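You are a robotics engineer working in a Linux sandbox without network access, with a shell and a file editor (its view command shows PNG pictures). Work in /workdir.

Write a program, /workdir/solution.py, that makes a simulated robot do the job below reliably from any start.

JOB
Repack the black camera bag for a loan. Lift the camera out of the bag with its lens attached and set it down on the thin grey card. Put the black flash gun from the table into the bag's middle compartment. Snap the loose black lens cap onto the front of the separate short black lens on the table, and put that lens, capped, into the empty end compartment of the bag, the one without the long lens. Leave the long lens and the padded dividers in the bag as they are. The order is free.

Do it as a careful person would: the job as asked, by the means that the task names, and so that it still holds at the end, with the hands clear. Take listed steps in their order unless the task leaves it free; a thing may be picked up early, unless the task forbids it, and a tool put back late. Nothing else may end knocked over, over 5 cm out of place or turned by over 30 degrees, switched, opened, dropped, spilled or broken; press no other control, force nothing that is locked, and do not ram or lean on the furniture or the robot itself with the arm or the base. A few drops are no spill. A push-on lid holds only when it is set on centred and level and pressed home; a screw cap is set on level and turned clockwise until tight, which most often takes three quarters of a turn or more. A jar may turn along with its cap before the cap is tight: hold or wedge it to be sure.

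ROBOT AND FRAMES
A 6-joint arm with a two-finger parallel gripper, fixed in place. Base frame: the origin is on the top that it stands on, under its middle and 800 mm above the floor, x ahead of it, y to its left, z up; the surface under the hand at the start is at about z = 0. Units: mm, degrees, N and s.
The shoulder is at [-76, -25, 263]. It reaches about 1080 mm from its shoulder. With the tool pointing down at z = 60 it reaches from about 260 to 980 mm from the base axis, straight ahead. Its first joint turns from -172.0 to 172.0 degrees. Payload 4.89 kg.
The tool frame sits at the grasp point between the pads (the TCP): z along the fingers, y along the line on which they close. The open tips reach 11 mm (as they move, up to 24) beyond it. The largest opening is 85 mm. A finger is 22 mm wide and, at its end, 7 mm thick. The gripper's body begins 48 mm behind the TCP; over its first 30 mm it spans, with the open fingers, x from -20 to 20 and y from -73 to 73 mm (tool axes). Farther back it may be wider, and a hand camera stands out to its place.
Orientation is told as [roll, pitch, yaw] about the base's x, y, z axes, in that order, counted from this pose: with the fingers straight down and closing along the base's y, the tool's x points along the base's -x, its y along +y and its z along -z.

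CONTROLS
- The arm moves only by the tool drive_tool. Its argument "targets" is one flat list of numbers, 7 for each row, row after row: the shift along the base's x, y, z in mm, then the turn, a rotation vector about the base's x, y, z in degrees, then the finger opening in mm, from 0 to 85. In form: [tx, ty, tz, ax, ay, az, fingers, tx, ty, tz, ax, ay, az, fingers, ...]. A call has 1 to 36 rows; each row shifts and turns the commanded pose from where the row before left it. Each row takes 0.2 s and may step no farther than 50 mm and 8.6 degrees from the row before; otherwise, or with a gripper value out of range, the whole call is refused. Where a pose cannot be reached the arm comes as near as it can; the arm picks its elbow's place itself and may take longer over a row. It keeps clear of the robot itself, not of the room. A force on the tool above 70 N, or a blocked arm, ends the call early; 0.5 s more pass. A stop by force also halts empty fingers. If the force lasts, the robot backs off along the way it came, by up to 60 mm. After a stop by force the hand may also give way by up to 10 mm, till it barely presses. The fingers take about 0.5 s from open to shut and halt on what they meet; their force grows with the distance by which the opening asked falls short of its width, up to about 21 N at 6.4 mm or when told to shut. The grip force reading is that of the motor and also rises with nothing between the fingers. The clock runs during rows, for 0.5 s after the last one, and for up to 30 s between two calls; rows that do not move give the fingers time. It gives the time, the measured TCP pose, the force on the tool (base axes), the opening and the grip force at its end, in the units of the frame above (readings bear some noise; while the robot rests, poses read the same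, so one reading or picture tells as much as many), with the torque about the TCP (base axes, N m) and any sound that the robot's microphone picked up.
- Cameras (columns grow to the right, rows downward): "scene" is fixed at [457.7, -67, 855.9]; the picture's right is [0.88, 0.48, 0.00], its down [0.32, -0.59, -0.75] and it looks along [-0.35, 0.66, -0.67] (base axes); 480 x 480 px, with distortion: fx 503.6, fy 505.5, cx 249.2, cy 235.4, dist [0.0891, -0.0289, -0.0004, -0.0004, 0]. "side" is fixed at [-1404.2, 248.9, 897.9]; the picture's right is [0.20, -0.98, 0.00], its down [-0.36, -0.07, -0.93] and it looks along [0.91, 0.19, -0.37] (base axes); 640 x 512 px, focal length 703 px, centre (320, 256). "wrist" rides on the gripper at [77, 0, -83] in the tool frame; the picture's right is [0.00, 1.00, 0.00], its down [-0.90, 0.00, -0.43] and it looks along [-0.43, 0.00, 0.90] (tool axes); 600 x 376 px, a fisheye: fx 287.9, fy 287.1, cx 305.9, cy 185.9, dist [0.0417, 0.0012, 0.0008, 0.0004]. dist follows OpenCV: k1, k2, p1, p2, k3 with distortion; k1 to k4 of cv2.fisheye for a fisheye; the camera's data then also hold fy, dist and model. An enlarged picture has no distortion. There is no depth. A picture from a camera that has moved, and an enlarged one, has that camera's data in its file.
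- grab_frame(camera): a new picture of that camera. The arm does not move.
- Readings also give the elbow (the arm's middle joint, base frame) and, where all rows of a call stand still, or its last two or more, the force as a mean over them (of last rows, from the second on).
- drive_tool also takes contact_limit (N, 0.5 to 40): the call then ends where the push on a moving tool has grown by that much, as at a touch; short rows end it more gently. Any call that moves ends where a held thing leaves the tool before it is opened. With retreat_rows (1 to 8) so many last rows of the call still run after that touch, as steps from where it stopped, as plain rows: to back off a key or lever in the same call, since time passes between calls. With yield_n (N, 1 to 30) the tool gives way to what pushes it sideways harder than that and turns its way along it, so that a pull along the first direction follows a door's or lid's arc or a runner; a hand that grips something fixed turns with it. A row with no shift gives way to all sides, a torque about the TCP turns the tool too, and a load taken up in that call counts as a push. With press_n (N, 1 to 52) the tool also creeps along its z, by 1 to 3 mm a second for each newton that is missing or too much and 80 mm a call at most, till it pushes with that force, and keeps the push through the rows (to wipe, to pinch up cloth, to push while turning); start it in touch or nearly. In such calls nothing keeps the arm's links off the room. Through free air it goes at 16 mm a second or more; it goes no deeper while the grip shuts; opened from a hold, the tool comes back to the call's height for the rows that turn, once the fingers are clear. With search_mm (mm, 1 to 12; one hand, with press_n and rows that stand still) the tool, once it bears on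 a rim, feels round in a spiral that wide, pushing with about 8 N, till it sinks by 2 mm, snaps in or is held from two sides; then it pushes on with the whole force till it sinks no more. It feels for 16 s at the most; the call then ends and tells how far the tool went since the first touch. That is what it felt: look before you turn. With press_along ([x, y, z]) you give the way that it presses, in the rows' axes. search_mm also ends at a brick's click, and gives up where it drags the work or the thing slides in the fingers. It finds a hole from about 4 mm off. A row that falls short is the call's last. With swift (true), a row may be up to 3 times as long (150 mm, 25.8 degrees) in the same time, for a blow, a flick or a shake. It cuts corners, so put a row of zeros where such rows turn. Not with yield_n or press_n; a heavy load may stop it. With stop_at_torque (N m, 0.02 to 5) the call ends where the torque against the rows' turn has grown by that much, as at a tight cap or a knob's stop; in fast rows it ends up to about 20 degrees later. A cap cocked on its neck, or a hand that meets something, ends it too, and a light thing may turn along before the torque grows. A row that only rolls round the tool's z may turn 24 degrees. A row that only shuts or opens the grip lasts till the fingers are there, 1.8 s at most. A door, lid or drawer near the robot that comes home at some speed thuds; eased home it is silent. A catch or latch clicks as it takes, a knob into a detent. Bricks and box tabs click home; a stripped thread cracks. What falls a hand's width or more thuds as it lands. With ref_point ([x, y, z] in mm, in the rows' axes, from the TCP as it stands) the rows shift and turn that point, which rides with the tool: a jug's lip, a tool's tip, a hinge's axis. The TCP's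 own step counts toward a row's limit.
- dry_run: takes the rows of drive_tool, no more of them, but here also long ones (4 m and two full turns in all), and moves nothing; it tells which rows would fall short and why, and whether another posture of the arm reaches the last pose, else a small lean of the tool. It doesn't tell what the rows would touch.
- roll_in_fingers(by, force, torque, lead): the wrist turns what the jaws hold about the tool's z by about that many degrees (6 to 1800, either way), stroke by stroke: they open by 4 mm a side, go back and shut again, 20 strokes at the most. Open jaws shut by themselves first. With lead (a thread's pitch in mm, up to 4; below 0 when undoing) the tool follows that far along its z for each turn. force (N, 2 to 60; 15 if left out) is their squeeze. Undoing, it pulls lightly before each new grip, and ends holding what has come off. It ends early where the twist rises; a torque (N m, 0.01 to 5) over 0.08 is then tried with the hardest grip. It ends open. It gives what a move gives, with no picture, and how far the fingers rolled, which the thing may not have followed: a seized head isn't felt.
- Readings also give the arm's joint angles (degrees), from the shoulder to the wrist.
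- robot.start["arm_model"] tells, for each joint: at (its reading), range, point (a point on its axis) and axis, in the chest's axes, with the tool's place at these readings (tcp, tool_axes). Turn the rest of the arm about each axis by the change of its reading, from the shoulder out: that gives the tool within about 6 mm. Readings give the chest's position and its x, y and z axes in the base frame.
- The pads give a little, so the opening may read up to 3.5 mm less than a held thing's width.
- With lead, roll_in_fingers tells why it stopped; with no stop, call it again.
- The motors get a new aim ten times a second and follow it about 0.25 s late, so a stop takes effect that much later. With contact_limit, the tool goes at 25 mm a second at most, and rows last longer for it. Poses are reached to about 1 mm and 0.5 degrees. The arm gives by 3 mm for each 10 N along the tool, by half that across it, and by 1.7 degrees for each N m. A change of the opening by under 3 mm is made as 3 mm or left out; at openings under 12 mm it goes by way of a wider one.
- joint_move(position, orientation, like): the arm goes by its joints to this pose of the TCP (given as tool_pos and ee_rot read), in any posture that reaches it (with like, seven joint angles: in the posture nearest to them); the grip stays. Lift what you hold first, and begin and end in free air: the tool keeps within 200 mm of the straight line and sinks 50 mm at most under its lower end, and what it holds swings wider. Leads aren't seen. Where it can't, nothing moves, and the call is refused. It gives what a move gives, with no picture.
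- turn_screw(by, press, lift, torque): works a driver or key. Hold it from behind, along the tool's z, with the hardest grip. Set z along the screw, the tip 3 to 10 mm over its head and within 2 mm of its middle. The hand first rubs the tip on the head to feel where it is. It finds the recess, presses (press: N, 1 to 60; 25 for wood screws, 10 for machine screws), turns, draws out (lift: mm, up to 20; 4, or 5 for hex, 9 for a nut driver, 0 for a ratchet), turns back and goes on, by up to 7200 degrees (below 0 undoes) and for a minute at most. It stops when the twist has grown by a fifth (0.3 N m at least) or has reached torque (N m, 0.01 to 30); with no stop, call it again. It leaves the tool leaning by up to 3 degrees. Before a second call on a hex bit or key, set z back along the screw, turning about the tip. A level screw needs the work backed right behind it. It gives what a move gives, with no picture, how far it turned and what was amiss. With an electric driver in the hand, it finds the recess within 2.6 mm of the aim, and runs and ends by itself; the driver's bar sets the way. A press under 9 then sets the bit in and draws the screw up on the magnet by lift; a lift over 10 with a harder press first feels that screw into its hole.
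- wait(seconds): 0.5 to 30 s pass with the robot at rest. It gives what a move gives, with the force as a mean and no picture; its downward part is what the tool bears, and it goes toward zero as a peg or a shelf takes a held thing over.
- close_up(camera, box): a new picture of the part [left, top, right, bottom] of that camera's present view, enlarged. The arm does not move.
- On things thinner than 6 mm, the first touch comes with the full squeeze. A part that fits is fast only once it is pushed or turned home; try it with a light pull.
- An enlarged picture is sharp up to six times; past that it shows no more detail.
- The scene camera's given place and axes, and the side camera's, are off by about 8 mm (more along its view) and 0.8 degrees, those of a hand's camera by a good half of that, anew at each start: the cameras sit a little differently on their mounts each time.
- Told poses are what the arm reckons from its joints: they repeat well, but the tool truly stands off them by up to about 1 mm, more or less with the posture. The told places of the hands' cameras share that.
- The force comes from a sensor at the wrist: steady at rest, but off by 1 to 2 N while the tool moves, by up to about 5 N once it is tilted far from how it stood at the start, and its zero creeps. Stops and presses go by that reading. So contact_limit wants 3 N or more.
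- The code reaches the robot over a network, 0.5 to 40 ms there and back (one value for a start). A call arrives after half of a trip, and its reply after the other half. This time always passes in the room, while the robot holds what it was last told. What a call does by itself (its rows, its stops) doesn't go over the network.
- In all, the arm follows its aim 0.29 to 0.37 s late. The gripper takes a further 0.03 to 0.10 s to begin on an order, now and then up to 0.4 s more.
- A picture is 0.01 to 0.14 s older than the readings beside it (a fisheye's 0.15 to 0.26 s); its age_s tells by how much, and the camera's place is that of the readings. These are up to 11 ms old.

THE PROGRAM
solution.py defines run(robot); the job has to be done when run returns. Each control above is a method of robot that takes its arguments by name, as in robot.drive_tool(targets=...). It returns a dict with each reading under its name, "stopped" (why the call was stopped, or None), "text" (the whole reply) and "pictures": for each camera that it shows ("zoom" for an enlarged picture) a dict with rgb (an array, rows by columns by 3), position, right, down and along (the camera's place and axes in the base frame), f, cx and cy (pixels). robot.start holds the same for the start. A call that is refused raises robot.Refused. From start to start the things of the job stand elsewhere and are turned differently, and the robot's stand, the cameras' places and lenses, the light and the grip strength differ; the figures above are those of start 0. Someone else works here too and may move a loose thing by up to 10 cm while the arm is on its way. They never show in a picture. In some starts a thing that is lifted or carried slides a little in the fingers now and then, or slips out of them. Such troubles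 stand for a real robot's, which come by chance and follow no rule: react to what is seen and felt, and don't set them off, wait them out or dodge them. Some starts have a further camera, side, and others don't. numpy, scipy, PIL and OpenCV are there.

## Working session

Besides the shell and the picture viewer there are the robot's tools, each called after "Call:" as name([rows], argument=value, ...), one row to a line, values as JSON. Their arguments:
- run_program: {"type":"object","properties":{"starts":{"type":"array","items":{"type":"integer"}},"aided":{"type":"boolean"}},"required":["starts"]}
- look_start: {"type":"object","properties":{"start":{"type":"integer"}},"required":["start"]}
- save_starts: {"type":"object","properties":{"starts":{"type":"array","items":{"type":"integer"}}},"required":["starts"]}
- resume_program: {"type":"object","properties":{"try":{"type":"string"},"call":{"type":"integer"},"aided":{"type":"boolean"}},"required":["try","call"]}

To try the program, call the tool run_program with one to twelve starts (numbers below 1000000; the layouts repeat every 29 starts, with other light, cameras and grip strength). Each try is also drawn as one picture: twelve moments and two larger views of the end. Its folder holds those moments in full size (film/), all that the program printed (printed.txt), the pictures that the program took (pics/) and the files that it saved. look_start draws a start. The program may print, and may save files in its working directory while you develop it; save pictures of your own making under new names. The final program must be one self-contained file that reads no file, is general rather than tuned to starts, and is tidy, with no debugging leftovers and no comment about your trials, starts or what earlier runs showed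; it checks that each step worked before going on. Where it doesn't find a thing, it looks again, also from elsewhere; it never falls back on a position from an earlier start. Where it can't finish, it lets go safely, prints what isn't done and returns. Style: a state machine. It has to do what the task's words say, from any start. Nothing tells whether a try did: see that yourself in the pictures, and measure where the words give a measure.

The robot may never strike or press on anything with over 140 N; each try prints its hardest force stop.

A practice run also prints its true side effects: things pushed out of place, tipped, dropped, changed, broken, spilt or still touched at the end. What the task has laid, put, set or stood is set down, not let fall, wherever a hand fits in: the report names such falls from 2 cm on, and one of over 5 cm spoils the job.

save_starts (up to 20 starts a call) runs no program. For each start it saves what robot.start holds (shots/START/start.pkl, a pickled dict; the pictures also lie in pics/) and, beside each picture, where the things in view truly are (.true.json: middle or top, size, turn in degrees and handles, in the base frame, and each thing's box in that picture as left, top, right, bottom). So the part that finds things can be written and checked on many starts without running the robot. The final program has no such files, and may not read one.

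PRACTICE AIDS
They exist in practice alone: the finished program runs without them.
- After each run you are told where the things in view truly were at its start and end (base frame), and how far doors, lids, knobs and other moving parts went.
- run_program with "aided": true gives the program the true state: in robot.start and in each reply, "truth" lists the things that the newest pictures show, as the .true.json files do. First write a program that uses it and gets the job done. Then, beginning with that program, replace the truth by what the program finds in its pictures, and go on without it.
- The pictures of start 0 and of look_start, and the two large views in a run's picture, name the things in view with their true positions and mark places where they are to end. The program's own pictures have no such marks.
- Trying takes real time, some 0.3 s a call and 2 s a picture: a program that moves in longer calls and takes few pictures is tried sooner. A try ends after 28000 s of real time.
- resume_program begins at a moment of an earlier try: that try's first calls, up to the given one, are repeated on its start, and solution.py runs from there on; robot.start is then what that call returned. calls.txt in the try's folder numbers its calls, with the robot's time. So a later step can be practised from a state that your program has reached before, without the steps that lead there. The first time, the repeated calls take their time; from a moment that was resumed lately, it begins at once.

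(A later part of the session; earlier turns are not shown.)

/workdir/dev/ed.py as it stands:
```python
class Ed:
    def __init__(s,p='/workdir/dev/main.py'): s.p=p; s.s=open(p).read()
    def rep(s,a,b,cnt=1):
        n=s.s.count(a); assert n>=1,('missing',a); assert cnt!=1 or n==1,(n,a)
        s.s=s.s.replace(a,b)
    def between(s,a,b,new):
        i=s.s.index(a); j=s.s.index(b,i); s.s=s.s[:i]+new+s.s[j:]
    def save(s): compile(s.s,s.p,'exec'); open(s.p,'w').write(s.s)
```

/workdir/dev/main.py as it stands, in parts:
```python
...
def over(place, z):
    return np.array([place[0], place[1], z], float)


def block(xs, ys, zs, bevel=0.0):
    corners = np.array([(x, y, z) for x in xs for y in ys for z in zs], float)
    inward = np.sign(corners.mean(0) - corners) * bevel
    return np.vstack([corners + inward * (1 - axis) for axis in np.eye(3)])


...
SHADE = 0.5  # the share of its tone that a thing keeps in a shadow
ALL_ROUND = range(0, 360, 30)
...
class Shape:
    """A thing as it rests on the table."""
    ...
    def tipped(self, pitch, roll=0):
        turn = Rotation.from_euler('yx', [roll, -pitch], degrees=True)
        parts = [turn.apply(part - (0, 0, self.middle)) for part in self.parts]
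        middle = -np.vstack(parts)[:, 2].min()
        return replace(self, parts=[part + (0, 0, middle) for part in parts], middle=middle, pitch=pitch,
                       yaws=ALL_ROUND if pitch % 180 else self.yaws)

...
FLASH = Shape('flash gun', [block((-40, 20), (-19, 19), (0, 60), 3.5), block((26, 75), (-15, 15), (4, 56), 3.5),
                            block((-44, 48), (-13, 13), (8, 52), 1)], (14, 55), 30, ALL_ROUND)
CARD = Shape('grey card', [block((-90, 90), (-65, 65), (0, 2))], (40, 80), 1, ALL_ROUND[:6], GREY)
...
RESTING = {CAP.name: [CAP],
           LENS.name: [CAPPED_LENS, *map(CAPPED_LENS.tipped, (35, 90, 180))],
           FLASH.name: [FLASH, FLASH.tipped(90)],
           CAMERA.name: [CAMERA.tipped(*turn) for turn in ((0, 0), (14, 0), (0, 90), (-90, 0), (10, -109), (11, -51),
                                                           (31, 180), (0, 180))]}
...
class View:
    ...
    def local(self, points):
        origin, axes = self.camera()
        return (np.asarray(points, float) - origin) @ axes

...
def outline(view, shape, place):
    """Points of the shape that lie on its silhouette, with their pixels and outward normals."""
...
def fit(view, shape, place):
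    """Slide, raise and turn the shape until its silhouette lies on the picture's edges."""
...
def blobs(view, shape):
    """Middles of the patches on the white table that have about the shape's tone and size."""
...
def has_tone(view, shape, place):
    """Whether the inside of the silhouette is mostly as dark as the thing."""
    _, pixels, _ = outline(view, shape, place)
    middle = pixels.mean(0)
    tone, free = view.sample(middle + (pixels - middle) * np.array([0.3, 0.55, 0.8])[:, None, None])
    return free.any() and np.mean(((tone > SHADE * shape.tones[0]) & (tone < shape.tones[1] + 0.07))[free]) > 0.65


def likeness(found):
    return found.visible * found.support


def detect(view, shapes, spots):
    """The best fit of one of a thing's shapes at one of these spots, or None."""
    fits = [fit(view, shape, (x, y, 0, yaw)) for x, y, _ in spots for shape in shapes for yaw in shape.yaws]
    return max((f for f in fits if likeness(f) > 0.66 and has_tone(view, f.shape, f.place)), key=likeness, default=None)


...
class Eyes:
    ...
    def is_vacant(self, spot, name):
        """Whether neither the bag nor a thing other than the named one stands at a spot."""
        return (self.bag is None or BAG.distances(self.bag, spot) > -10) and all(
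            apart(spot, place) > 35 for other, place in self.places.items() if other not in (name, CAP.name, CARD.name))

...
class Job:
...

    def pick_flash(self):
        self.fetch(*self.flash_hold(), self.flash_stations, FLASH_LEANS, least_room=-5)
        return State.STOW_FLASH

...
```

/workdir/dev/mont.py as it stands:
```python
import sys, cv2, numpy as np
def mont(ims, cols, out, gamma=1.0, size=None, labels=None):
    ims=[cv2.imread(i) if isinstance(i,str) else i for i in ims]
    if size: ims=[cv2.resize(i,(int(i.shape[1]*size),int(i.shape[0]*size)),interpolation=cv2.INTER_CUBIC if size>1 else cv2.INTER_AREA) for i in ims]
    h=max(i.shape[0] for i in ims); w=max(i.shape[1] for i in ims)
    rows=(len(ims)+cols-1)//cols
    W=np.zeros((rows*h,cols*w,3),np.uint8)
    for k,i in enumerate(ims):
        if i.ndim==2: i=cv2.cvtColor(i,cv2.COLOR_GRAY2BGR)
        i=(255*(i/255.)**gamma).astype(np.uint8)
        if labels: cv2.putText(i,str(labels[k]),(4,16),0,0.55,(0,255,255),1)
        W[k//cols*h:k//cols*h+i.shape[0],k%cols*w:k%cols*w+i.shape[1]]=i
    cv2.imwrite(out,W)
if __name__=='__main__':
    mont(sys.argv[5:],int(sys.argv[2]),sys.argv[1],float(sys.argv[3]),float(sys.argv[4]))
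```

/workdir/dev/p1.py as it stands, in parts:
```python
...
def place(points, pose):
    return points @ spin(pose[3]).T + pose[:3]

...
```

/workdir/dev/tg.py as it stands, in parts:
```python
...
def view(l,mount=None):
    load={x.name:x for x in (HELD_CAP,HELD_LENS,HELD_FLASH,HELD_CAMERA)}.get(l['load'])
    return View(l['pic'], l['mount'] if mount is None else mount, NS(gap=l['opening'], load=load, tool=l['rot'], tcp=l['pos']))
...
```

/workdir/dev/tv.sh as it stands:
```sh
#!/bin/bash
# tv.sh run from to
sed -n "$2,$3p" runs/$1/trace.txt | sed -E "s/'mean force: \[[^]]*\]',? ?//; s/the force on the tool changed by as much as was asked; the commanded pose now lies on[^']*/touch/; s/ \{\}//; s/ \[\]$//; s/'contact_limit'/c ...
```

Call:
run_program(starts=[0,19], aided=true)

```text
start 0: the program ran to its end; ended at 743 s after 261 calls; force stops 0; side effects: none; picture: runs/027_start0/film.png
truly, at the start (base frame, mm): reflex camera middle [267.0, 805.0, 74.0], turned -139.0 degrees; grey card middle [52.0, 722.0, 1.0], turned 179.0 degrees; flash gun middle [2.0, 917.0, 30.0], turned -56.0 degrees; fixed telephoto lens middle [261.0, 385.0, 42.0], turned 111.0 degrees
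truly, at the end (base frame, mm): reflex camera middle [49.0, 704.0, 64.0], turned -83.0 degrees; grey card middle [52.0, 722.0, 1.0], turned 179.0 degrees; flash gun middle [2.0, 917.0, 30.0], turned -56.0 degrees; fixed telephoto lens middle [326.0, 691.0, 53.0], turned 115.0 degrees
truly, parts that move: card door turns from 0 (shut) to 120 (open) degrees: -0 at the start, -0 to -0 on the way, -0 at the end; battery door turns from 0 (shut) to 110 (open) degrees: 0 at the start, 0 to 0 on the way, 0 at the end; zoom ring turns from 0 (shut) to 70 (open) degrees: 0 at the start, 0 to 0.2 on the way, 0.1 at the end; zoom sleeve slides from 0 (shut) to -30 (open) mm: -0 at the start, -0.3 to -0 on the way, -0.3 at the end; mode dial turns from 0 (shut) to 180 (open) degrees: 0 at the start, 0 to 0 on the way, 0 at the end; right divider tab turns from -70 (shut) to 70 (open) degrees: 0 at the start, -0.7 to 0 on the way, -0.1 at the end; focus ring turns from 0 (shut) to 150 (open) degrees: 0 at the start, 0 to 0.4 on the way, 0.4 at the end; fixed telephoto aperture ring turns from 0 (shut) to 45 (open) degrees: 0 at the start, 0 to 0 on the way, 0 at the end
in hand [0.2, 1.0, 20.9] [0.97]; overhang 0 [0.83]; lens down [0.7, 0.0, -30.2]; dot [-13.0, 13.4, 133.0, -2.4] bag [309.8, 803.6, 0.0, 0.2]; down [-0.4, 0.5, 2.5]; camera [54.9, 721.3, 0.0, 0.4] None; Setback in CHECK_CAMERA: the camera is not seen on the card
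Setback in FIND_CAMERA: a pose was out of reach
Setback in FIND_CAMERA: a pose was out of reach
Setback in FIND_CAMERA: a pose was out of reach
Setback in FIND_CAMERA: a pose was out of reach
Setback in FIND_CAMERA: a pose was out of reach
Setback in FIND_CAMERA: a pose was out of reach
Setback in FIND_CAMERA: a pose was out of reach
Setback in FIND_CAMERA: a pose was out of reach
Not done: setting the camera on the grey card; putting the flash gun into the middle compartment
heard  snap

start 19: the program ran to its end; ended at 901 s after 261 calls; force stops 0; side effects: none; picture: runs/027_start19/film.png
truly, at the start (base frame, mm): reflex camera middle [267.0, 805.0, 74.0], turned -139.0 degrees; grey card middle [83.0, 755.0, 1.0], turned -100.0 degrees; flash gun middle [2.0, 917.0, 30.0], turned -56.0 degrees; fixed telephoto lens middle [231.0, 419.0, 42.0], turned 88.0 degrees; zip pull middle [341.0, 593.0, 231.0], turned -84.0 degrees; zip pull middle [416.0, 641.0, 205.0], turned -70.0 degrees; focus ring middle [231.0, 419.0, 51.0], turned to 0.0 degrees (shut 0.0, open 150.0)
truly, at the end (base frame, mm): reflex camera middle [86.0, 738.0, 64.0], turned -74.0 degrees; grey card middle [83.0, 755.0, 1.0], turned -100.0 degrees; flash gun middle [2.0, 917.0, 30.0], turned -56.0 degrees; fixed telephoto lens middle [326.0, 692.0, 54.0], turned 91.0 degrees
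truly, parts that move: focus ring turns from 0 (shut) to 150 (open) degrees: 0 at the start, 0 to 0.1 on the way, 0.1 at the end; card door turns from 0 (shut) to 120 (open) degrees: -0 at the start, -0 to -0 on the way, -0 at the end; battery door turns from 0 (shut) to 110 (open) degrees: 0 at the start, 0 to 0 on the way, 0 at the end; right divider tab turns from -70 (shut) to 70 (open) degrees: 0 at the start, -0.6 to 0 on the way, -0.1 at the end; zoom ring turns from 0 (shut) to 70 (open) degrees: 0 at the start, 0 to 0.1 on the way, 0.1 at the end; mode dial turns from 0 (shut) to 180 (open) degrees: 0 at the start, 0 to 0 on the way, 0 at the end; fixed telephoto aperture ring turns from 0 (shut) to 45 (open) degrees: 0 at the start, 0 to 0 on the way, 0 at the end; battery door latch slides from 0 (shut) to 4 (open) mm: 0 at the start, 0 to 0 on the way, 0 at the end
in hand [-1.5, 0.7, 21.4] [0.97]; overhang 0 [0.84]; lens down [0.5, 1.3, -30.2]; dot [-13.6, 13.4, 133.0, -3.1] bag [310.2, 804.6, 0.0, 0.3]; down [-0.2, 0.5, -0.1]; camera [88.0, 756.0, 0.0, 8.3] None; Setback in CHECK_CAMERA: the camera is not seen on the card
Setback in FIND_CAMERA: a pose was out of reach
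Setback in FIND_CAMERA: a pose was out of reach
Setback in FIND_CAMERA: a pose was out of reach
Setback in FIND_CAMERA: a pose was out of reach
Setback in FIND_CAMERA: a pose was out of reach
Setback in FIND_CAMERA: a pose was out of reach
Setback in FIND_CAMERA: a pose was out of reach
Setback in FIND_CAMERA: a pose was out of reach
Not done: setting the camera on the grey card; putting the flash gun into the middle compartment
heard  snap
```

```bash
cd /workdir && grep -n -i "reach" runs/027_start0/trace.txt | head -3 | cut -c1-420; python3 - <<'E'
import pickle
L=pickle.load(open('runs/027_start0/log.pkl','rb'))
print([(i,l['tag']) for i,l in enumerate(L)][:34])
E
grep -n "check_camera" runs/027_start0/trace.txt | head -3 | cut -c1-200
```

```text
99:99 find_camera t=217.1 n=14 {} p=[-420.5, 369.2, 505.2] r=[0.1, 9.9, 57.3] F=[0.1, -0.3, -0.3] w=84.8 ["out of reach, approached as far as the arm can: row 9 (row 9: the arm would meet the robot's body; short by 21"]
122:122 find_camera t=293.4 n=14 {} p=[-421.3, 369.4, 504.8] r=[0.1, 10.0, 57.8] F=[0.2, 0.1, -0.1] w=84.8 ["out of reach, approached as far as the arm can: row 9 (row 9: the arm would meet the robot's body; short by 19"]
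145:145 find_camera t=370.1 n=14 {} p=[-421.2, 370.3, 504.5] r=[-0.1, 9.8, 57.1] F=[0.3, 0.2, 0.1] w=84.8 ["out of reach, approached as far as the arm can: row 9 (row 9: the arm would meet the robot's body; short by 22"]
[(0, '2 survey'), (1, '4 survey'), (2, '6 survey'), (3, '8 survey'), (4, '10 survey'), (5, '13 pick_cap'), (6, '17 pick_cap'), (7, '23 seat_cap'), (8, '29 check_cap'), (9, '38 find_lens'), (10, '40 pick_lens'), (11, '43 pick_lens'), (12, '56 find_lens'), (13, '57 find_lens'), (14, '59 find_camera'), (15, '61 find_camera'), (16, '62 find_camera'), (17, '70 set_camera'), (18, '76 check_camera'), (19, '79 find_camera'), (20, '81 find_camera'), (21, '83 find_camera'), (22, '85 find_camera'), (23, '87 find_camera'), (24, '90 find_camera'), (25, '92 find_camera'), (26, '94 find_camera'), (27, '97 find_camera'), (28, '102 find_camera'), (29, '104 find_camera'), (30, '106 find_camera'), (31, '108 find_camera'), (32, '110 find_camera'), (33, '113 find_camera')]
75:75 check_camera t=144.3 n=6 {} p=[105.0, 720.4, 350.2] r=[-0.2, 15.2, -1.0] F=[-0.3, 0.0, -0.2] w=84.8 ['mean force: [-0.64, -0.42, 0.53]']
76:76 check_camera grab_frame
```

```bash
cd /workdir && cat dev/ml.py; python3 dev/ml.py runs/027_start0 3 0.8 14 17 18 19 20 21; bash dev/tv.sh 027_start0 76 100 170
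```

```text
import sys,pickle; sys.path.insert(0,'/workdir/dev')
from mont import mont
L=pickle.load(open(sys.argv[1]+'/log.pkl','rb'))
idx=[int(i) for i in sys.argv[4:]] or range(len(L))
mont([L[i]['pic']['rgb'][...,::-1].copy() for i in idx],int(sys.argv[2]),'/workdir/pics/m.png',0.55,float(sys.argv[3]),[f"{i} {L[i]['tag']}" for i in idx])
76 check_camera grab_frame
77 recover t=147.0 n=2 p=[104.9, 720.4, 350.2] r=[-0.2, 15.2, -1.0] F=[-0.4, 0.1, -0.2] w=84.8
78 find_camera t=148.2 n=3 p=[105.1, 720.6, 349.4] r=[0.0, 14.8, -0.9] F=[-0.5, -0.8, 0.1] w=84.8
79 find_camera grab_frame
80 find_camera t=150.6 n=8 p=[226.8, 640.6, 505.0] r=[0.1, 10.2, -9.2] F=[-0.7, -0.3, 0.1] w=84.8
81 find_camera grab_frame
82 find_camera t=153.9 n=10 p=[482.1, 511.5, 505.0] r=[0.0, 10.0, -34.4] F=[-0.7, 0.3, 0.5] w=84.8
83 find_camera grab_frame
84 find_camera t=157.9 n=16 p=[-60.2, 651.5, 504.8] r=[0.1, 9.9, 15.9] F=[0.1, -0.4, 0.0] w=84.8
85 find_camera grab_frame
86 find_camera t=164.1 n=25 p=[82.6, 522.6, 505.1] r=[-0.1, 9.9, 170.4] F=[-0.7, -0.3, -0.5] w=84.8
87 find_camera grab_frame
88 find_camera t=172.4 n=36 p=[360.1, 684.4, 504.5] r=[-0.3, 9.8, -81.3] F=[-1.1, 0.1, 0.2] w=84.8
89 find_camera t=173.5 n=2 p=[359.9, 684.4, 504.8] r=[-0.2, 9.8, -81.1] F=[-1.2, 0.0, 0.3] w=84.8
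90 find_camera grab_frame
91 find_camera t=186.9 n=16 p=[664.0, 222.5, 505.4] r=[0.1, 10.2, -64.4] F=[-0.6, 0.2, 0.3] w=84.8
92 find_camera grab_frame
93 find_camera t=194.7 n=35 p=[-356.1, 491.5, 505.1] r=[0.1, 9.9, 45.8] F=[0.1, -0.3, -0.1] w=84.8
94 find_camera grab_frame
95 find_camera t=204.2 n=36 p=[644.9, 58.0, 505.1] r=[0.1, 10.0, -78.2] F=[-0.5, 0.1, 0.2] w=84.8
96 find_camera t=206.4 n=8 p=[681.1, -164.5, 505.4] r=[-0.1, 9.8, -98.9] F=[-0.4, 0.4, 0.0] w=84.8
97 find_camera grab_frame
98 find_camera t=214.7 n=36 p=[-182.9, 594.5, 505.5] r=[-0.2, 9.5, 27.7] F=[0.1, -1.0, 0.2] w=84.8
99 find_camera t=217.1 n=14 p=[-420.5, 369.2, 505.2] r=[0.1, 9.9, 57.3] F=[0.1, -0.3, -0.3] w=84.8 ["out of reach, approached as far as the arm can: row 9 (row 9: the arm
100 recover t=218.2 n=2 p=[-420.5, 369.4, 505.2] r=[0.1, 9.9, 57.8] F=[-0.3, -0.1, 0.0] w=84.8
```

View /workdir/pics/m.png

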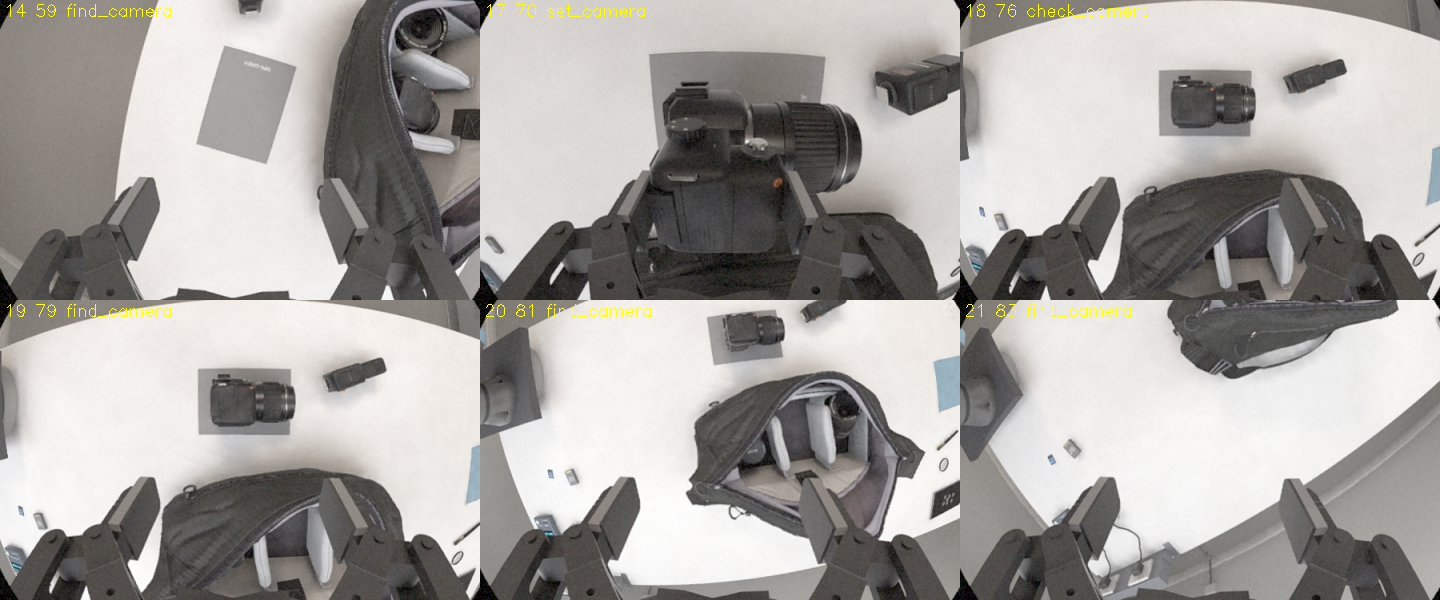

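```bash
cd /workdir && python3 - <<'E'
import sys; sys.path.insert(0,'dev')
from ed import Ed
e=Ed()
e.rep('''    """Whether the inside of the silhouette is mostly as dark as the thing."""''','''    """Whether the inside of the silhouette is mostly no lighter than the thing."""''')
e.rep("np.mean(((tone > SHADE * shape.tones[0]) & (tone < shape.tones[1] + 0.07))[free]) > 0.65","np.mean(tone[free] < shape.tones[1] + 0.07) > 0.65")
e.rep("np.clip(heading + offset, -145, 160)","np.clip(heading + offset, -130, 130)")
e.save()
E
cat > dev/tov.py <<'E'
from tg import *
from mont import mont
def overlay(v,shape,place,half=70,k=4):
    _,px,_=outline(v,shape,place); c=px.mean(0); 
    rgb=np.asarray(v.picture['rgb'])[...,::-1]
    M=np.array([[k,0,k*(half-c[0])+ (k-1)/2],[0,k,k*(half-c[1])+(k-1)/2]],float)
    im=cv2.warpAffine(np.ascontiguousarray(rgb),M,(2*half*k,2*half*k),flags=cv2.INTER_CUBIC)
    for p in px:
        q=M@[*p,1]; cv2.circle(im,(int(round(q[0])),int(round(q[1]))),1,(0,255,0),-1)
    return im
if __name__=='__main__':
    ims=[];tags=[]
    for s in (26,22,25):
        d=f'runs/026_start{s}'; L=pickle.load(open(d+'/log.pkl','rb'))
        idx=[i for i,l in enumerate(L) if l['tag'].split(' ')[1]=='']
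        for i in idx[9:12]:
            l=L[i]; v=view(l); t=l['truth']['flash gun']; sh=RESTING['flash gun'][1]
            f=max((fit(v,sh,(*t['centre'][:2],0,y)) for y in ALL_ROUND),key=likeness)
            r=np.linalg.norm(v.local(f.place[:3]))
            ims.append(cv2.resize(overlay(v,sh,f.place,int(24000/r),4),(440,440))); tags.append(f'{s} {f.support:.2f} z{f.place[2]:.0f} y{f.place[3]%360:.0f}')
    mont(ims,3,'/workdir/pics/m.png',0.5,1.0,tags)
E
PYTHONPATH=$PYTHONPATH:dev python3 dev/tov.py
```

```text
(no output)
```

View /workdir/pics/m.png

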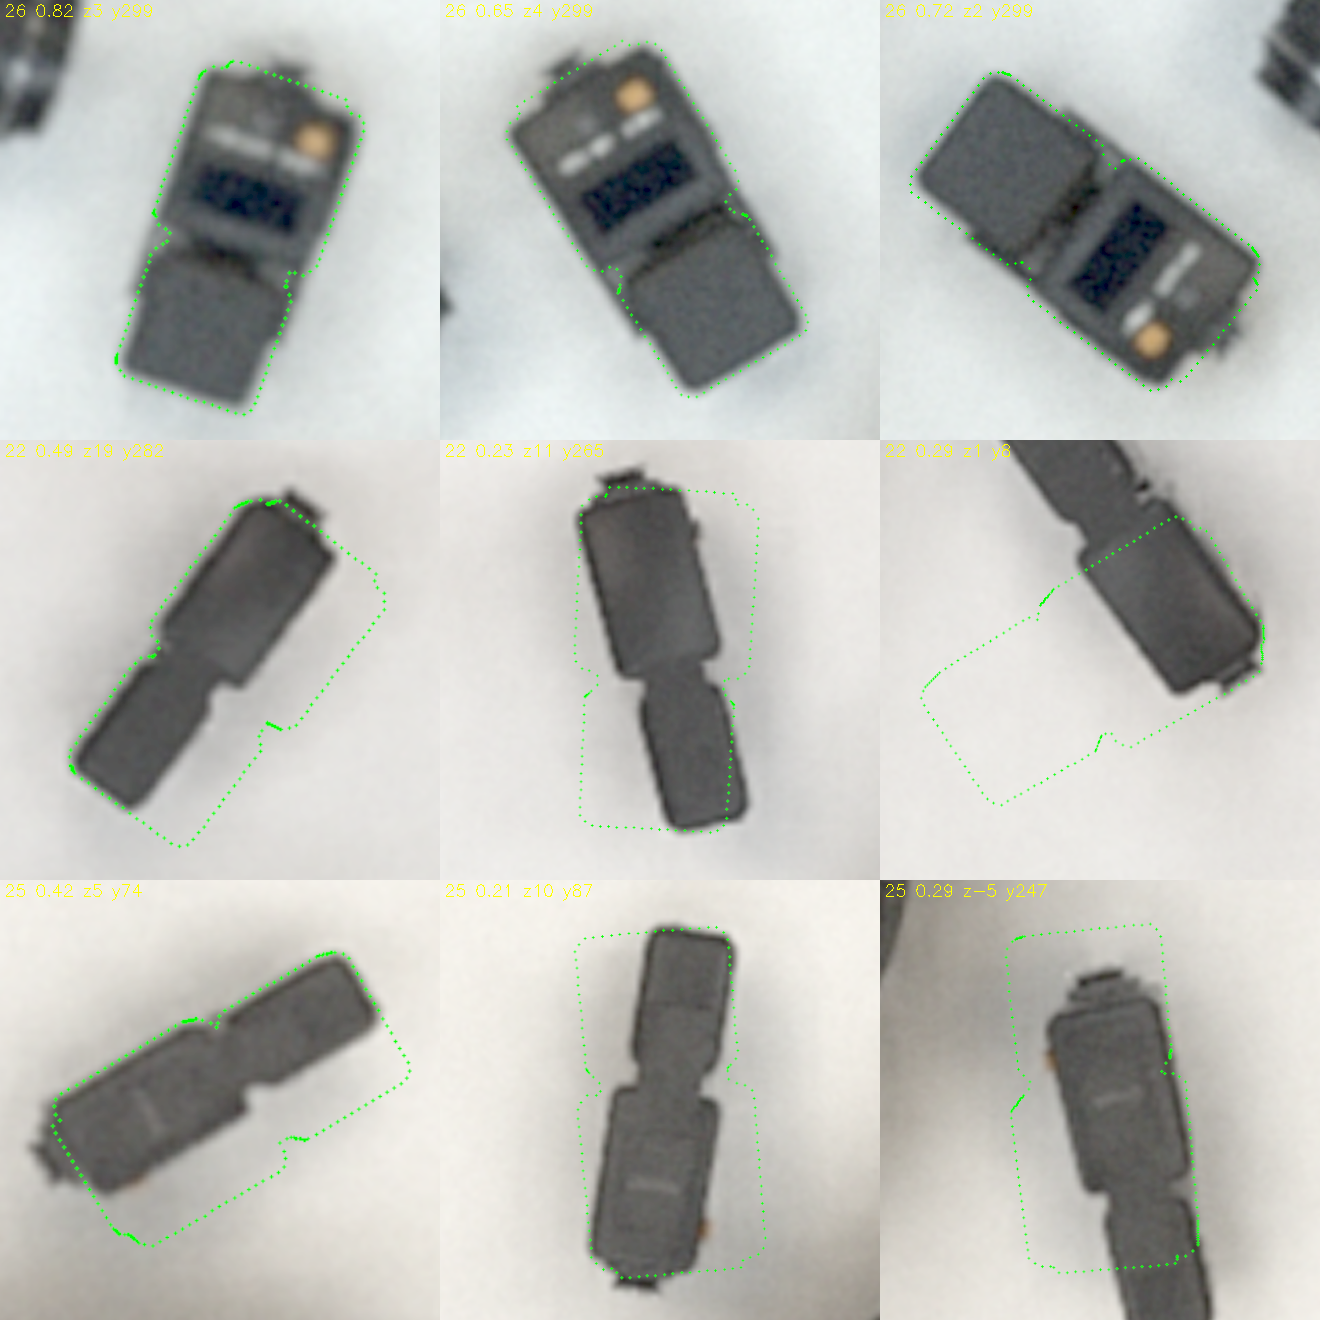

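```bash
cd /workdir && cat > dev/tfl.py <<'E'
from tg import *
from tov import overlay
from mont import mont
V=[]
for s in (26,22,25):
    d=f'runs/026_start{s}'; L=pickle.load(open(d+'/log.pkl','rb'))
    idx=[i for i,l in enumerate(L) if l['tag'].split(' ')[1]=='']
    for i in idx[9:12]:
        l=L[i]; v=view(l); t=l['truth']['flash gun']; sh=RESTING['flash gun'][int(s==26)]
        f=max((fit(v,sh,(*t['centre'][:2],0,y)) for y in ALL_ROUND),key=likeness); V.append((v,s==26,f.place*[1,1,0,1]))
for d in ('runs/025_start3','runs/025_start12'):
    L=pickle.load(open(d+'/log.pkl','rb'))
    for l in L:
        if 'pick_flash' in l['tag'] and 'flash gun' in l['places']: V.append((view(l),False,l['places']['flash gun']))
def model(p,slack=0.8):
    return replace(FLASH,slack=slack,parts=[block((p[0], p[1]), (-19, 19), (0, 60), p[2]), block((p[3], p[4]), (-p[5], p[5]), (p[6], 60-p[6]), p[7]),
        block((p[1]-5,p[8]),(-p[9],p[9]),(p[10],60-p[10]),1), block((p[11],-35),(-p[12],p[12]),(p[13],60-p[13]),p[14])])
def score(sh):
    fl=sh.tipped(90); return [fit(v,fl if flat else sh,pl) for v,flat,pl in V]
print(np.round([f.support for f in score(FLASH)],2))
p=np.array([-40,20,3.5,26,75,15,4,3.5,46,11,1,-45,13,16,1.])
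S=lambda p: np.mean([f.support*(2 if flat else 1) for f,(_,flat,_) in zip(score(model(p)),V)])
best=S(p)
for it in range(2):
    for k in range(len(p)):
        for st in (1,-1,2,-2):
            while True:
                q=p.copy(); q[k]+=st
                if min(q[[2,7,14]])<0: break
                s=S(q)
                if s>best+0.002: best,p=s,q
                else: break
    print(p.tolist(),round(best,3),flush=True)
F=score(model(p)); print(np.round([f.support for f in F],2), np.round([f.place[2] for f in F]))
ims=[cv2.resize(overlay(v,f.shape,f.place,int(24000/np.linalg.norm(v.local(f.place[:3]))),4),(330,330)) for f,(v,_,_) in zip(F,V)]
mont(ims,4,'/workdir/pics/m.png',0.5,1.0,[f'{f.support:.2f}' for f in F])
E
time PYTHONPATH=$PYTHONPATH:dev python3 dev/tfl.py
```

```text
[0.83 0.65 0.72 0.95 0.95 0.72 0.96 0.96 0.94 0.97 0.9  0.93 0.9 ]
[-40.0, 20.0, 3.5, 27.0, 75.0, 15.0, 4.0, 3.5, 46.0, 11.0, 1.0, -44.0, 13.0, 17.0, 1.0] 1.171
[-40.0, 20.0, 3.5, 27.0, 75.0, 15.0, 4.0, 3.5, 46.0, 11.0, 1.0, -44.0, 13.0, 17.0, 1.0] 1.171
[0.97 0.97 0.96 0.97 0.96 0.74 0.96 0.96 0.96 0.96 0.95 0.98 0.96] [ 6.  5.  3.  5.  8.  5.  1.  5. -1.  4.  3.  2.  2.]
real	0m14.860s
user	0m14.996s
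sys	0m0.100s
```

View /workdir/pics/m.png

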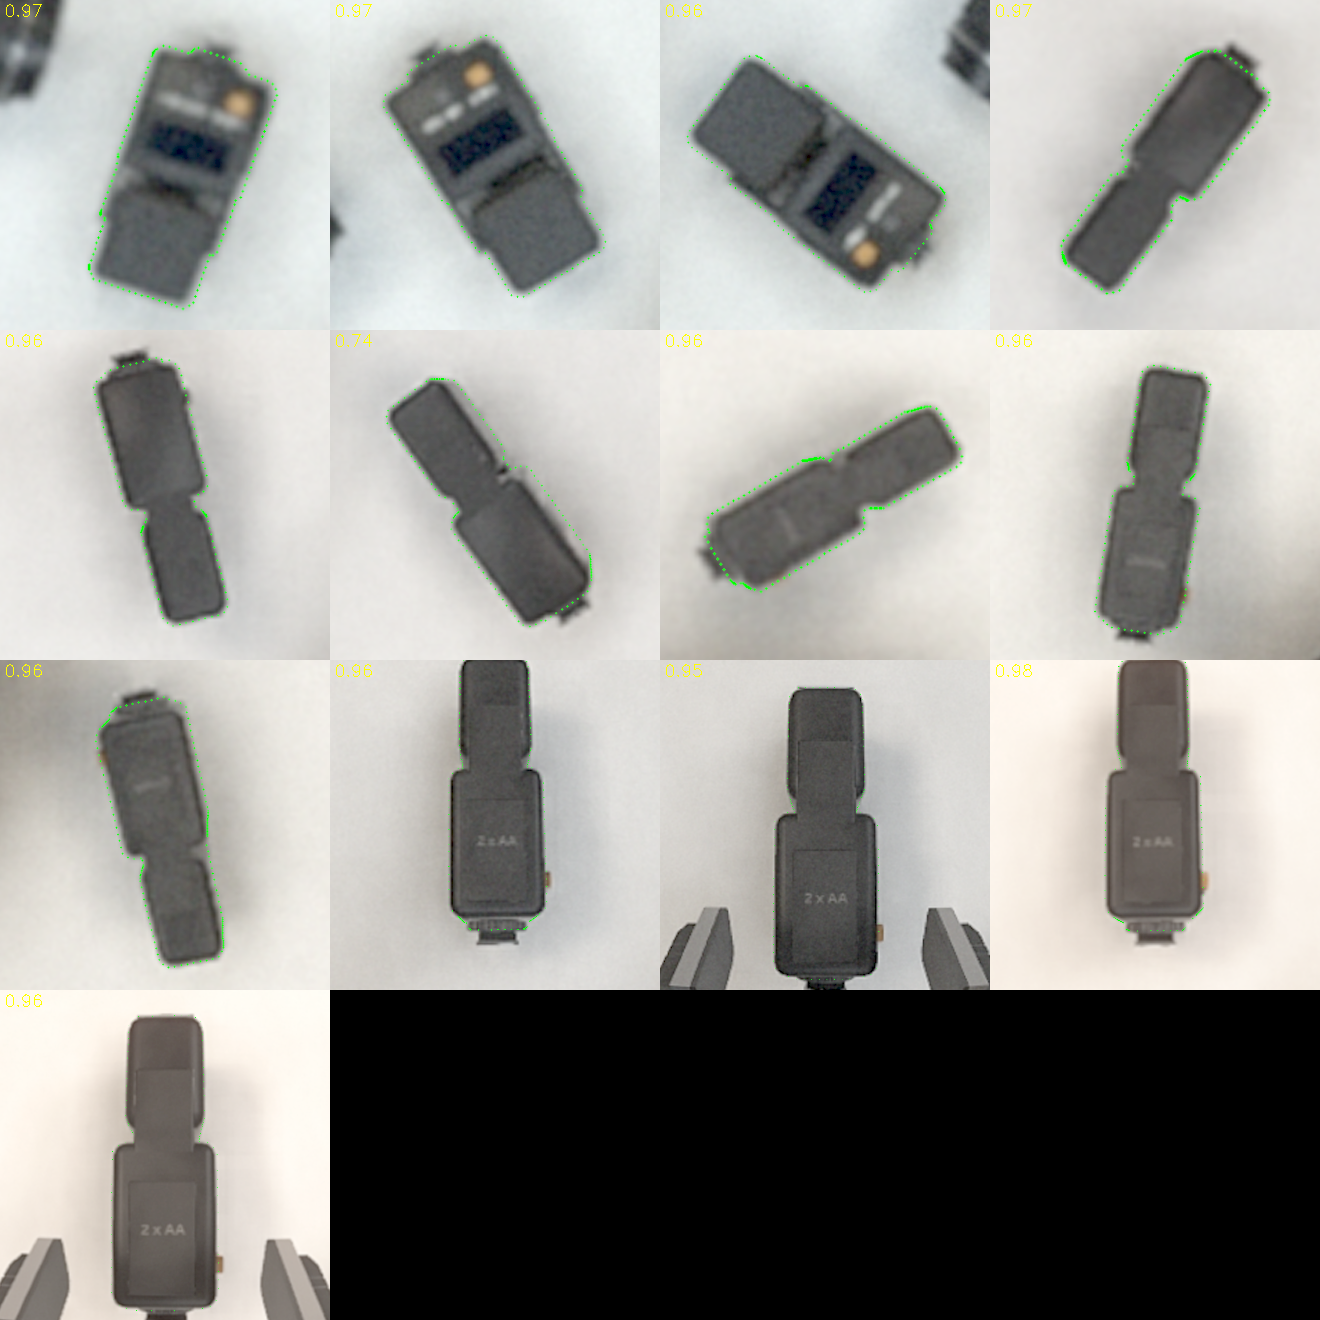

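```bash
cd /workdir && python3 - <<'E'
import sys; sys.path.insert(0,'dev')
from ed import Ed
e=Ed()
e.between("FLASH = Shape('flash gun'","CARD = Shape(",'''FLASH = Shape('flash gun', [block((-40, 20), (-19, 19), (0, 60), 3.5), block((27, 75), (-15, 15), (4, 56), 3.5),
                            block((15, 46), (-11, 11), (1, 59), 1), block((-44, -35), (-13, 13), (17, 43), 1)],
              (14, 55), 30, ALL_ROUND)
''')
e.rep('''                anew = detect(view, shapes, [spot for spot in blobs(view, shapes[0]) if self.is_vacant(spot, name)])
''','''                spots = blobs(view, shapes[0]) + [self.last_known[name]] * (name in self.last_known)
                anew = detect(view, shapes, [spot for spot in spots if self.is_vacant(over(spot, 1), name)])
''') if 0 else None
e.rep('''                anew = detect(view, shapes, [spot for spot in blobs(view, shapes[0]) if self.is_vacant(spot, name)])
''','''                spots = blobs(view, shapes[0])
                if name == CARD.name and name in self.last_known:
                    spots.append(self.last_known[name][:3])
                anew = detect(view, shapes, [spot for spot in spots if self.is_vacant(spot, name)])
''') if 0 else None
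e.save()
E
cat > dev/tcc.py <<'E'
from tg import *
for d in ('runs/027_start0','runs/027_start19'):
    L=pickle.load(open(d+'/log.pkl','rb'))
    card=[l['places']['grey card'] for l in L if 'grey card' in l['places']][-1]
    for i in range(17,27):
        l=L[i]; v=view(l); f=fit(v,CARD,card)
        sp=blobs(v,CARD); g=detect(v,[CARD],sp); h=detect(v,[CARD],[card[:3]])
        print(i,l['tag'],f.place.round(0),round(f.visible,2),round(f.support,2),has_tone(v,CARD,f.place),len(sp),g and round(likeness(g),2),h and round(likeness(h),2))
E
PYTHONPATH=$PYTHONPATH:dev python3 dev/tcc.py
```

```text
17 70 set_camera [ 52. 721.  -0.  89.] 0.38 1.0 True 0 None None
18 76 check_camera [ 52. 721.  -0.  89.] 1.0 0.89 True 1 None 0.89
19 79 find_camera [ 52. 721.   0.  89.] 1.0 0.89 True 1 None 0.89
20 81 find_camera [ 52. 720.  -1.  89.] 0.94 0.95 True 1 None 0.9
21 83 find_camera [ 52. 721.   0.  89.] 0.0 0.0 False 0 None None
22 85 find_camera [ 52. 720.  -0.  89.] 0.83 0.94 True 1 None 0.78
23 87 find_camera [ 53. 721.  -1.  89.] 0.89 0.98 True 3 None 0.88
24 90 find_camera [ 52. 721.   2.  89.] 0.79 0.86 True 0 None 0.68
25 92 find_camera [ 52. 721.   0.  89.] 0.0 0.0 False 0 None None
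26 94 find_camera [ 53. 720.  -1.  89.] 0.56 0.97 True 0 None None
17 70 set_camera [ 83. 756.  -1.  -9.] 0.35 1.0 True 0 None None
18 76 check_camera [ 82. 754.  -1. -10.] 0.76 0.97 True 0 None 0.74
19 79 find_camera [ 83. 754.  -1. -10.] 0.76 0.97 True 0 None 0.74
20 81 find_camera [ 83. 755.  -1. -10.] 0.76 0.99 True 0 None 0.75
21 83 find_camera [ 83. 755.   0.  -9.] 0.0 0.0 False 0 None None
22 85 find_camera [ 83. 754.  -1. -10.] 0.75 0.97 True 1 None 0.73
23 87 find_camera [ 83. 755.  -3. -10.] 0.75 0.99 True 2 None 0.75
24 90 find_camera [ 83. 754.   0.  -9.] 0.63 0.8 True 0 None None
25 92 find_camera [ 83. 755.   0.  -9.] 0.0 0.0 False 0 None None
26 94 find_camera [ 85. 754.  -2.  -9.] 0.5 0.97 True 0 None None
```

```bash
cd /workdir && python3 - <<'E'
import sys; sys.path.insert(0,'dev')
from ed import Ed
e=Ed()
e.rep('''                anew = detect(view, shapes, [spot for spot in blobs(view, shapes[0]) if self.is_vacant(spot, name)])
''','''                spots = blobs(view, shapes[0])
                if name in self.last_known and name not in self.places:
                    spots.append(over(self.last_known[name], 1))
                anew = detect(view, shapes, [spot for spot in spots if self.is_vacant(spot, name)])
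''')
e.save()
E
cat dev/main.py dev/tail.py > solution.py
```

```text
(no output)
```

Call:
run_program(starts=[19,11,15,17], aided=true)

```text
start 19: the program ran to its end; ended at 192 s after 96 calls; force stops 0; side effects: none; picture: runs/028_start19/film.png
truly, at the start (base frame, mm): reflex camera middle [267.0, 805.0, 74.0], turned -139.0 degrees; grey card middle [83.0, 755.0, 1.0], turned -100.0 degrees; flash gun middle [2.0, 917.0, 30.0], turned -56.0 degrees; fixed telephoto lens middle [231.0, 419.0, 42.0], turned 88.0 degrees; zip pull middle [341.0, 593.0, 231.0], turned -84.0 degrees; zip pull middle [416.0, 641.0, 205.0], turned -70.0 degrees; focus ring middle [231.0, 419.0, 51.0], turned to 0.0 degrees (shut 0.0, open 150.0)
truly, at the end (base frame, mm): reflex camera middle [86.0, 737.0, 64.0], turned -74.0 degrees; grey card middle [83.0, 755.0, 1.0], turned -100.0 degrees; flash gun middle [350.0, 802.0, 41.0], turned 113.0 degrees; fixed telephoto lens middle [326.0, 691.0, 53.0], turned 91.0 degrees; tablet strap middle [422.0, 813.0, 196.0], its own corners [[389.0, 824.0, 127.0], [393.0, 779.0, 127.0], [450.0, 801.0, 259.0], [460.0, 842.0, 268.0]], 55% lying open; zip pull middle [341.0, 593.0, 230.0], turned -84.0 degrees; zip pull middle [416.0, 641.0, 205.0], turned -70.0 degrees; camera bag middle [335.0, 819.0, 138.0]; fifty-five millimetre lens cap middle [326.0, 691.0, 97.0], turned -86.0 degrees; right padded divider middle [324.0, 758.0, 77.0], turned -90.0 degrees; zip pull middle [350.0, 1008.0, 233.0], turned 81.0 degrees; flash battery door middle [363.0, 801.0, 72.0], turned to -0.0 degrees (shut 0.0, open 120.0); right divider tab middle [238.0, 752.0, 75.0], turned to 0.1 degrees (shut -70.0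, open 70.0); focus ring middle [326.0, 691.0, 62.0], turned to 0.0 degrees (shut 0.0, open 150.0); right divider front hook tape middle [226.0, 755.0, 75.0], turned to -0.1 degrees (shut -25.0, open 25.0); left padded divider middle [320.0, 871.0, 77.0], turned -90.0 degrees
truly, parts that move: focus ring turns from 0 (shut) to 150 (open) degrees: 0 at the start, 0 to 0 on the way, 0 at the end; card door turns from 0 (shut) to 120 (open) degrees: -0 at the start, -0 to -0 on the way, -0 at the end; battery door turns from 0 (shut) to 110 (open) degrees: 0 at the start, 0 to 0 on the way, 0 at the end; right divider tab turns from -70 (shut) to 70 (open) degrees: 0 at the start, -2.2 to 0.1 on the way, 0.1 at the end; zoom ring turns from 0 (shut) to 70 (open) degrees: 0 at the start, 0 to 0.1 on the way, 0.1 at the end; mode dial turns from 0 (shut) to 180 (open) degrees: 0 at the start, 0 to 0 on the way, 0 at the end; fixed telephoto aperture ring turns from 0 (shut) to 45 (open) degrees: 0 at the start, 0 to 0 on the way, 0 at the end; battery door latch slides from 0 (shut) to 4 (open) mm: 0 at the start, 0 to 0 on the way, 0 at the end
in hand [-1.7, 0.5, 21.4] [0.94]; overhang 0 [0.85]; lens down [0.2, 1.1, -30.2]; dot [-13.5, 13.5, 133.0, -3.2] bag [310.1, 804.4, 0.0, 0.1]; down [0.3, 0.1, 0.0]; camera [87.9, 755.5, 0.0, 7.9] [82.4, 754.1, 0.0, -9.7]; flash down [-0.0, 1.3, -46.4]; The bag is repacked.
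heard  snap

start 11: the program ran to its end; ended at 198 s after 100 calls; force stops 0; side effects: none; picture: runs/028_start11/film.png
truly, at the start (base frame, mm): reflex camera middle [793.0, 416.0, 74.0], turned 176.0 degrees; grey card middle [546.0, 553.0, 1.0], turned -48.0 degrees; flash gun middle [685.0, 682.0, 30.0], turned -101.0 degrees; fixed telephoto lens middle [483.0, 158.0, 42.0], turned 54.0 degrees; zip pull middle [696.0, 214.0, 231.0], turned -129.0 degrees
truly, at the end (base frame, mm): reflex camera middle [532.0, 541.0, 64.0], turned -129.0 degrees; grey card middle [546.0, 553.0, 1.0], turned -48.0 degrees; flash gun middle [853.0, 361.0, 41.0], turned 65.0 degrees; fixed telephoto lens middle [755.0, 294.0, 53.0], turned 53.0 degrees; tablet strap middle [908.0, 312.0, 196.0], its own corners [[893.0, 343.0, 127.0], [864.0, 309.0, 127.0], [919.0, 284.0, 259.0], [956.0, 306.0, 268.0]], 55% lying open; zip pull middle [696.0, 214.0, 230.0], turned -129.0 degrees; zip pull middle [783.0, 194.0, 205.0], turned -115.0 degrees; camera bag middle [851.0, 378.0, 138.0]; fifty-five millimetre lens cap middle [755.0, 294.0, 98.0], turned -135.0 degrees; right padded divider middle [801.0, 343.0, 77.0], turned -135.0 degrees; zip pull middle [996.0, 501.0, 233.0], turned 36.0 degrees; flash battery door middle [860.0, 350.0, 72.0], turned to -0.0 degrees (shut 0.0, open 120.0); right divider tab middle [736.0, 399.0, 75.0], turned to -0.0 degrees (shut -70.0, open 70.0); focus ring middle [755.0, 294.0, 62.0], turned to 1.2 degrees (shut 0.0, open 150.0); right divider front hook tape middle [729.0, 410.0, 75.0], turned to 0.0 degrees (shut -25.0, open 25.0); left padded divider middle [877.0, 425.0, 77.0], turned -135.0 degrees
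truly, parts that move: card door turns from 0 (shut) to 120 (open) degrees: -0 at the start, -0 to -0 on the way, -0 at the end; battery door turns from 0 (shut) to 110 (open) degrees: 0 at the start, 0 to 0 on the way, 0 at the end; camera power switch turns from 0 (shut) to 35 (open) degrees: 0 at the start, 0 to 0 on the way, 0 at the end; right divider front hook tape turns from -25 (shut) to 25 (open) degrees: -0 at the start, -0 to 0.5 on the way, 0 at the end; right divider tab turns from -70 (shut) to 70 (open) degrees: 0 at the start, -0.6 to 0 on the way, -0 at the end; mode dial turns from 0 (shut) to 180 (open) degrees: 0 at the start, 0 to 0 on the way, 0 at the end; focus ring turns from 0 (shut) to 150 (open) degrees: 0 at the start, 0 to 1.2 on the way, 1.2 at the end; fixed telephoto aperture ring turns from 0 (shut) to 45 (open) degrees: 0 at the start, 0 to 0 on the way, 0 at the end
in hand [-0.3, -0.1, 20.7] [0.94]; overhang 0 [0.85]; lens down [1.0, 0.5, -29.7]; dot [-13.1, 13.3, 133.0, -3.1] bag [824.0, 384.9, 0.0, 315.4]; down [-0.2, -0.3, 1.9]; camera [549.6, 548.0, 0.0, -46.0] [546.2, 551.6, 0.0, 42.2]; flash down [-0.4, 0.4, -41.4]; The bag is repacked.
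heard  snap

start 15: the program ran to its end; ended at 188 s after 94 calls; force stops 0; side effects: none; picture: runs/028_start15/film.png
truly, at the start (base frame, mm): reflex camera middle [267.0, 805.0, 74.0], turned -139.0 degrees; grey card middle [-6.0, 631.0, 1.0], turned -42.0 degrees; flash gun middle [2.0, 917.0, 30.0], turned -56.0 degrees; fixed telephoto lens middle [244.0, 423.0, 42.0], turned 113.0 degrees; zip pull middle [341.0, 593.0, 231.0], turned -84.0 degrees; zip pull middle [416.0, 641.0, 205.0], turned -70.0 degrees
truly, at the end (base frame, mm): reflex camera middle [-20.0, 620.0, 64.0], turned -125.0 degrees; grey card middle [-6.0, 631.0, 1.0], turned -42.0 degrees; flash gun middle [349.0, 805.0, 41.0], turned 113.0 degrees; fixed telephoto lens middle [328.0, 691.0, 53.0], turned 101.0 degrees; tablet strap middle [422.0, 813.0, 196.0], its own corners [[389.0, 824.0, 127.0], [393.0, 779.0, 127.0], [450.0, 801.0, 259.0], [460.0, 842.0, 268.0]], 57% lying open; zip pull middle [341.0, 593.0, 230.0], turned -84.0 degrees; zip pull middle [416.0, 641.0, 205.0], turned -70.0 degrees; camera bag middle [335.0, 819.0, 138.0]; fifty-five millimetre lens cap middle [328.0, 691.0, 98.0], turned -100.0 degrees; right padded divider middle [324.0, 758.0, 77.0], turned -90.0 degrees; zip pull middle [350.0, 1008.0, 233.0], turned 81.0 degrees; flash battery door middle [362.0, 804.0, 72.0], turned to -0.0 degrees (shut 0.0, open 120.0); right divider tab middle [238.0, 752.0, 75.0], turned to 0.1 degrees (shut -70.0, open 70.0); right divider front hook tape middle [226.0, 755.0, 75.0], turned to -0.1 degrees (shut -25.0, open 25.0); focus ring middle [328.0, 691.0, 62.0], turned to 0.0 degrees (shut 0.0, open 150.0); left padded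 divider middle [320.0, 871.0, 77.0], turned -90.0 degrees
truly, parts that move: card door turns from 0 (shut) to 120 (open) degrees: -0 at the start, -0 to -0 on the way, -0 at the end; battery door turns from 0 (shut) to 110 (open) degrees: 0 at the start, 0 to 0 on the way, 0 at the end; right divider tab turns from -70 (shut) to 70 (open) degrees: 0 at the start, -1.4 to 0.1 on the way, 0.1 at the end; mode dial turns from 0 (shut) to 180 (open) degrees: 0 at the start, 0 to 0 on the way, 0 at the end; zoom ring turns from 0 (shut) to 70 (open) degrees: 0 at the start, 0 to 0.1 on the way, 0 at the end; focus ring turns from 0 (shut) to 150 (open) degrees: 0 at the start, 0 to 0 on the way, 0 at the end; fixed telephoto aperture ring turns from 0 (shut) to 45 (open) degrees: 0 at the start, 0 to 0 on the way, 0 at the end; battery door latch slides from 0 (shut) to 4 (open) mm: 0 at the start, 0 to 0 on the way, 0 at the end
in hand [-0.6, 0.0, 21.0] [0.97]; overhang 0 [0.84]; lens down [1.1, -0.3, -29.9]; dot [-13.7, 13.4, 133.0, -2.5] bag [309.9, 805.6, 0.0, 0.4]; down [-0.5, 0.4, 5.2]; camera [-4.3, 629.0, 0.0, -40.9] [-6.5, 630.8, 0.0, 48.4]; flash down [0.2, 1.0, -46.1]; The bag is repacked.
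heard  snap

start 17: the program ran to its end; ended at 400 s after 232 calls; force stops 0; side effects: none; picture: runs/028_start17/film.png
truly, at the start (base frame, mm): reflex camera middle [793.0, 416.0, 74.0], turned 176.0 degrees; grey card middle [450.0, 552.0, 1.0], turned 44.0 degrees; flash gun middle [685.0, 682.0, 30.0], turned -101.0 degrees; fixed telephoto lens middle [474.0, 163.0, 42.0], turned 154.0 degrees; zip pull middle [696.0, 214.0, 231.0], turned -129.0 degrees
truly, at the end (base frame, mm): 
truly, parts that move: card door turns from 0 (shut) to 120 (open) degrees: -0 at the start, -0 to -0 on the way, -0 at the end; battery door turns from 0 (shut) to 110 (open) degrees: 0 at the start, 0 to 0 on the way, 0 at the end; right divider tab turns from -70 (shut) to 70 (open) degrees: 0 at the start, 0 to 0 on the way, 0 at the end; mode dial turns from 0 (shut) to 180 (open) degrees: 0 at the start, 0 to 0 on the way, 0 at the end; zoom ring turns from 0 (shut) to 70 (open) degrees: 0 at the start, 0 to 0 on the way, 0 at the end; focus ring turns from 0 (shut) to 150 (open) degrees: 0 at the start, 0 to 2 on the way, 2 at the end; fixed telephoto aperture ring turns from 0 (shut) to 45 (open) degrees: 0 at the start, 0 to 0 on the way, 0 at the end
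Setback in SEAT_CAP: the lens cap slipped out of the fingers
in hand [-1.6, 1.1, 21.4] [1.0]; overhang 0 [0.85]; Setback in STOW_LENS: the short lens slipped out of the fingers
Setback in STAND_LENS: the short lens was not as it had been seen
down [1.1, -0.1, -5.5]; Setback in PICK_LENS: the short lens was not as it had been seen
Setback in PICK_LENS: the short lens was not as it had been seen
Setback in PICK_LENS: the short lens was not as it had been seen
Setback in PICK_LENS: the short lens was not as it had been seen
Setback in PICK_LENS: the short lens was not as it had been seen
dot [-13.4, 13.0, 133.0, -1.6] bag [824.1, 384.8, 0.0, 315.4]; Setback in LIFT_CAMERA: the camera slipped out of the fingers
dot [-16.5, 22.0, 133.0, 13.4] bag [824.2, 385.1, 0.0, 315.4]; down [0.6, 0.3, 4.6]; camera [448.4, 546.1, 0.0, -119.6] [449.4, 550.4, 0.0, 134.4]; flash down [-0.4, -0.0, -38.7]; Not done: putting the capped lens into the end compartment
heard  thud snap thud
```

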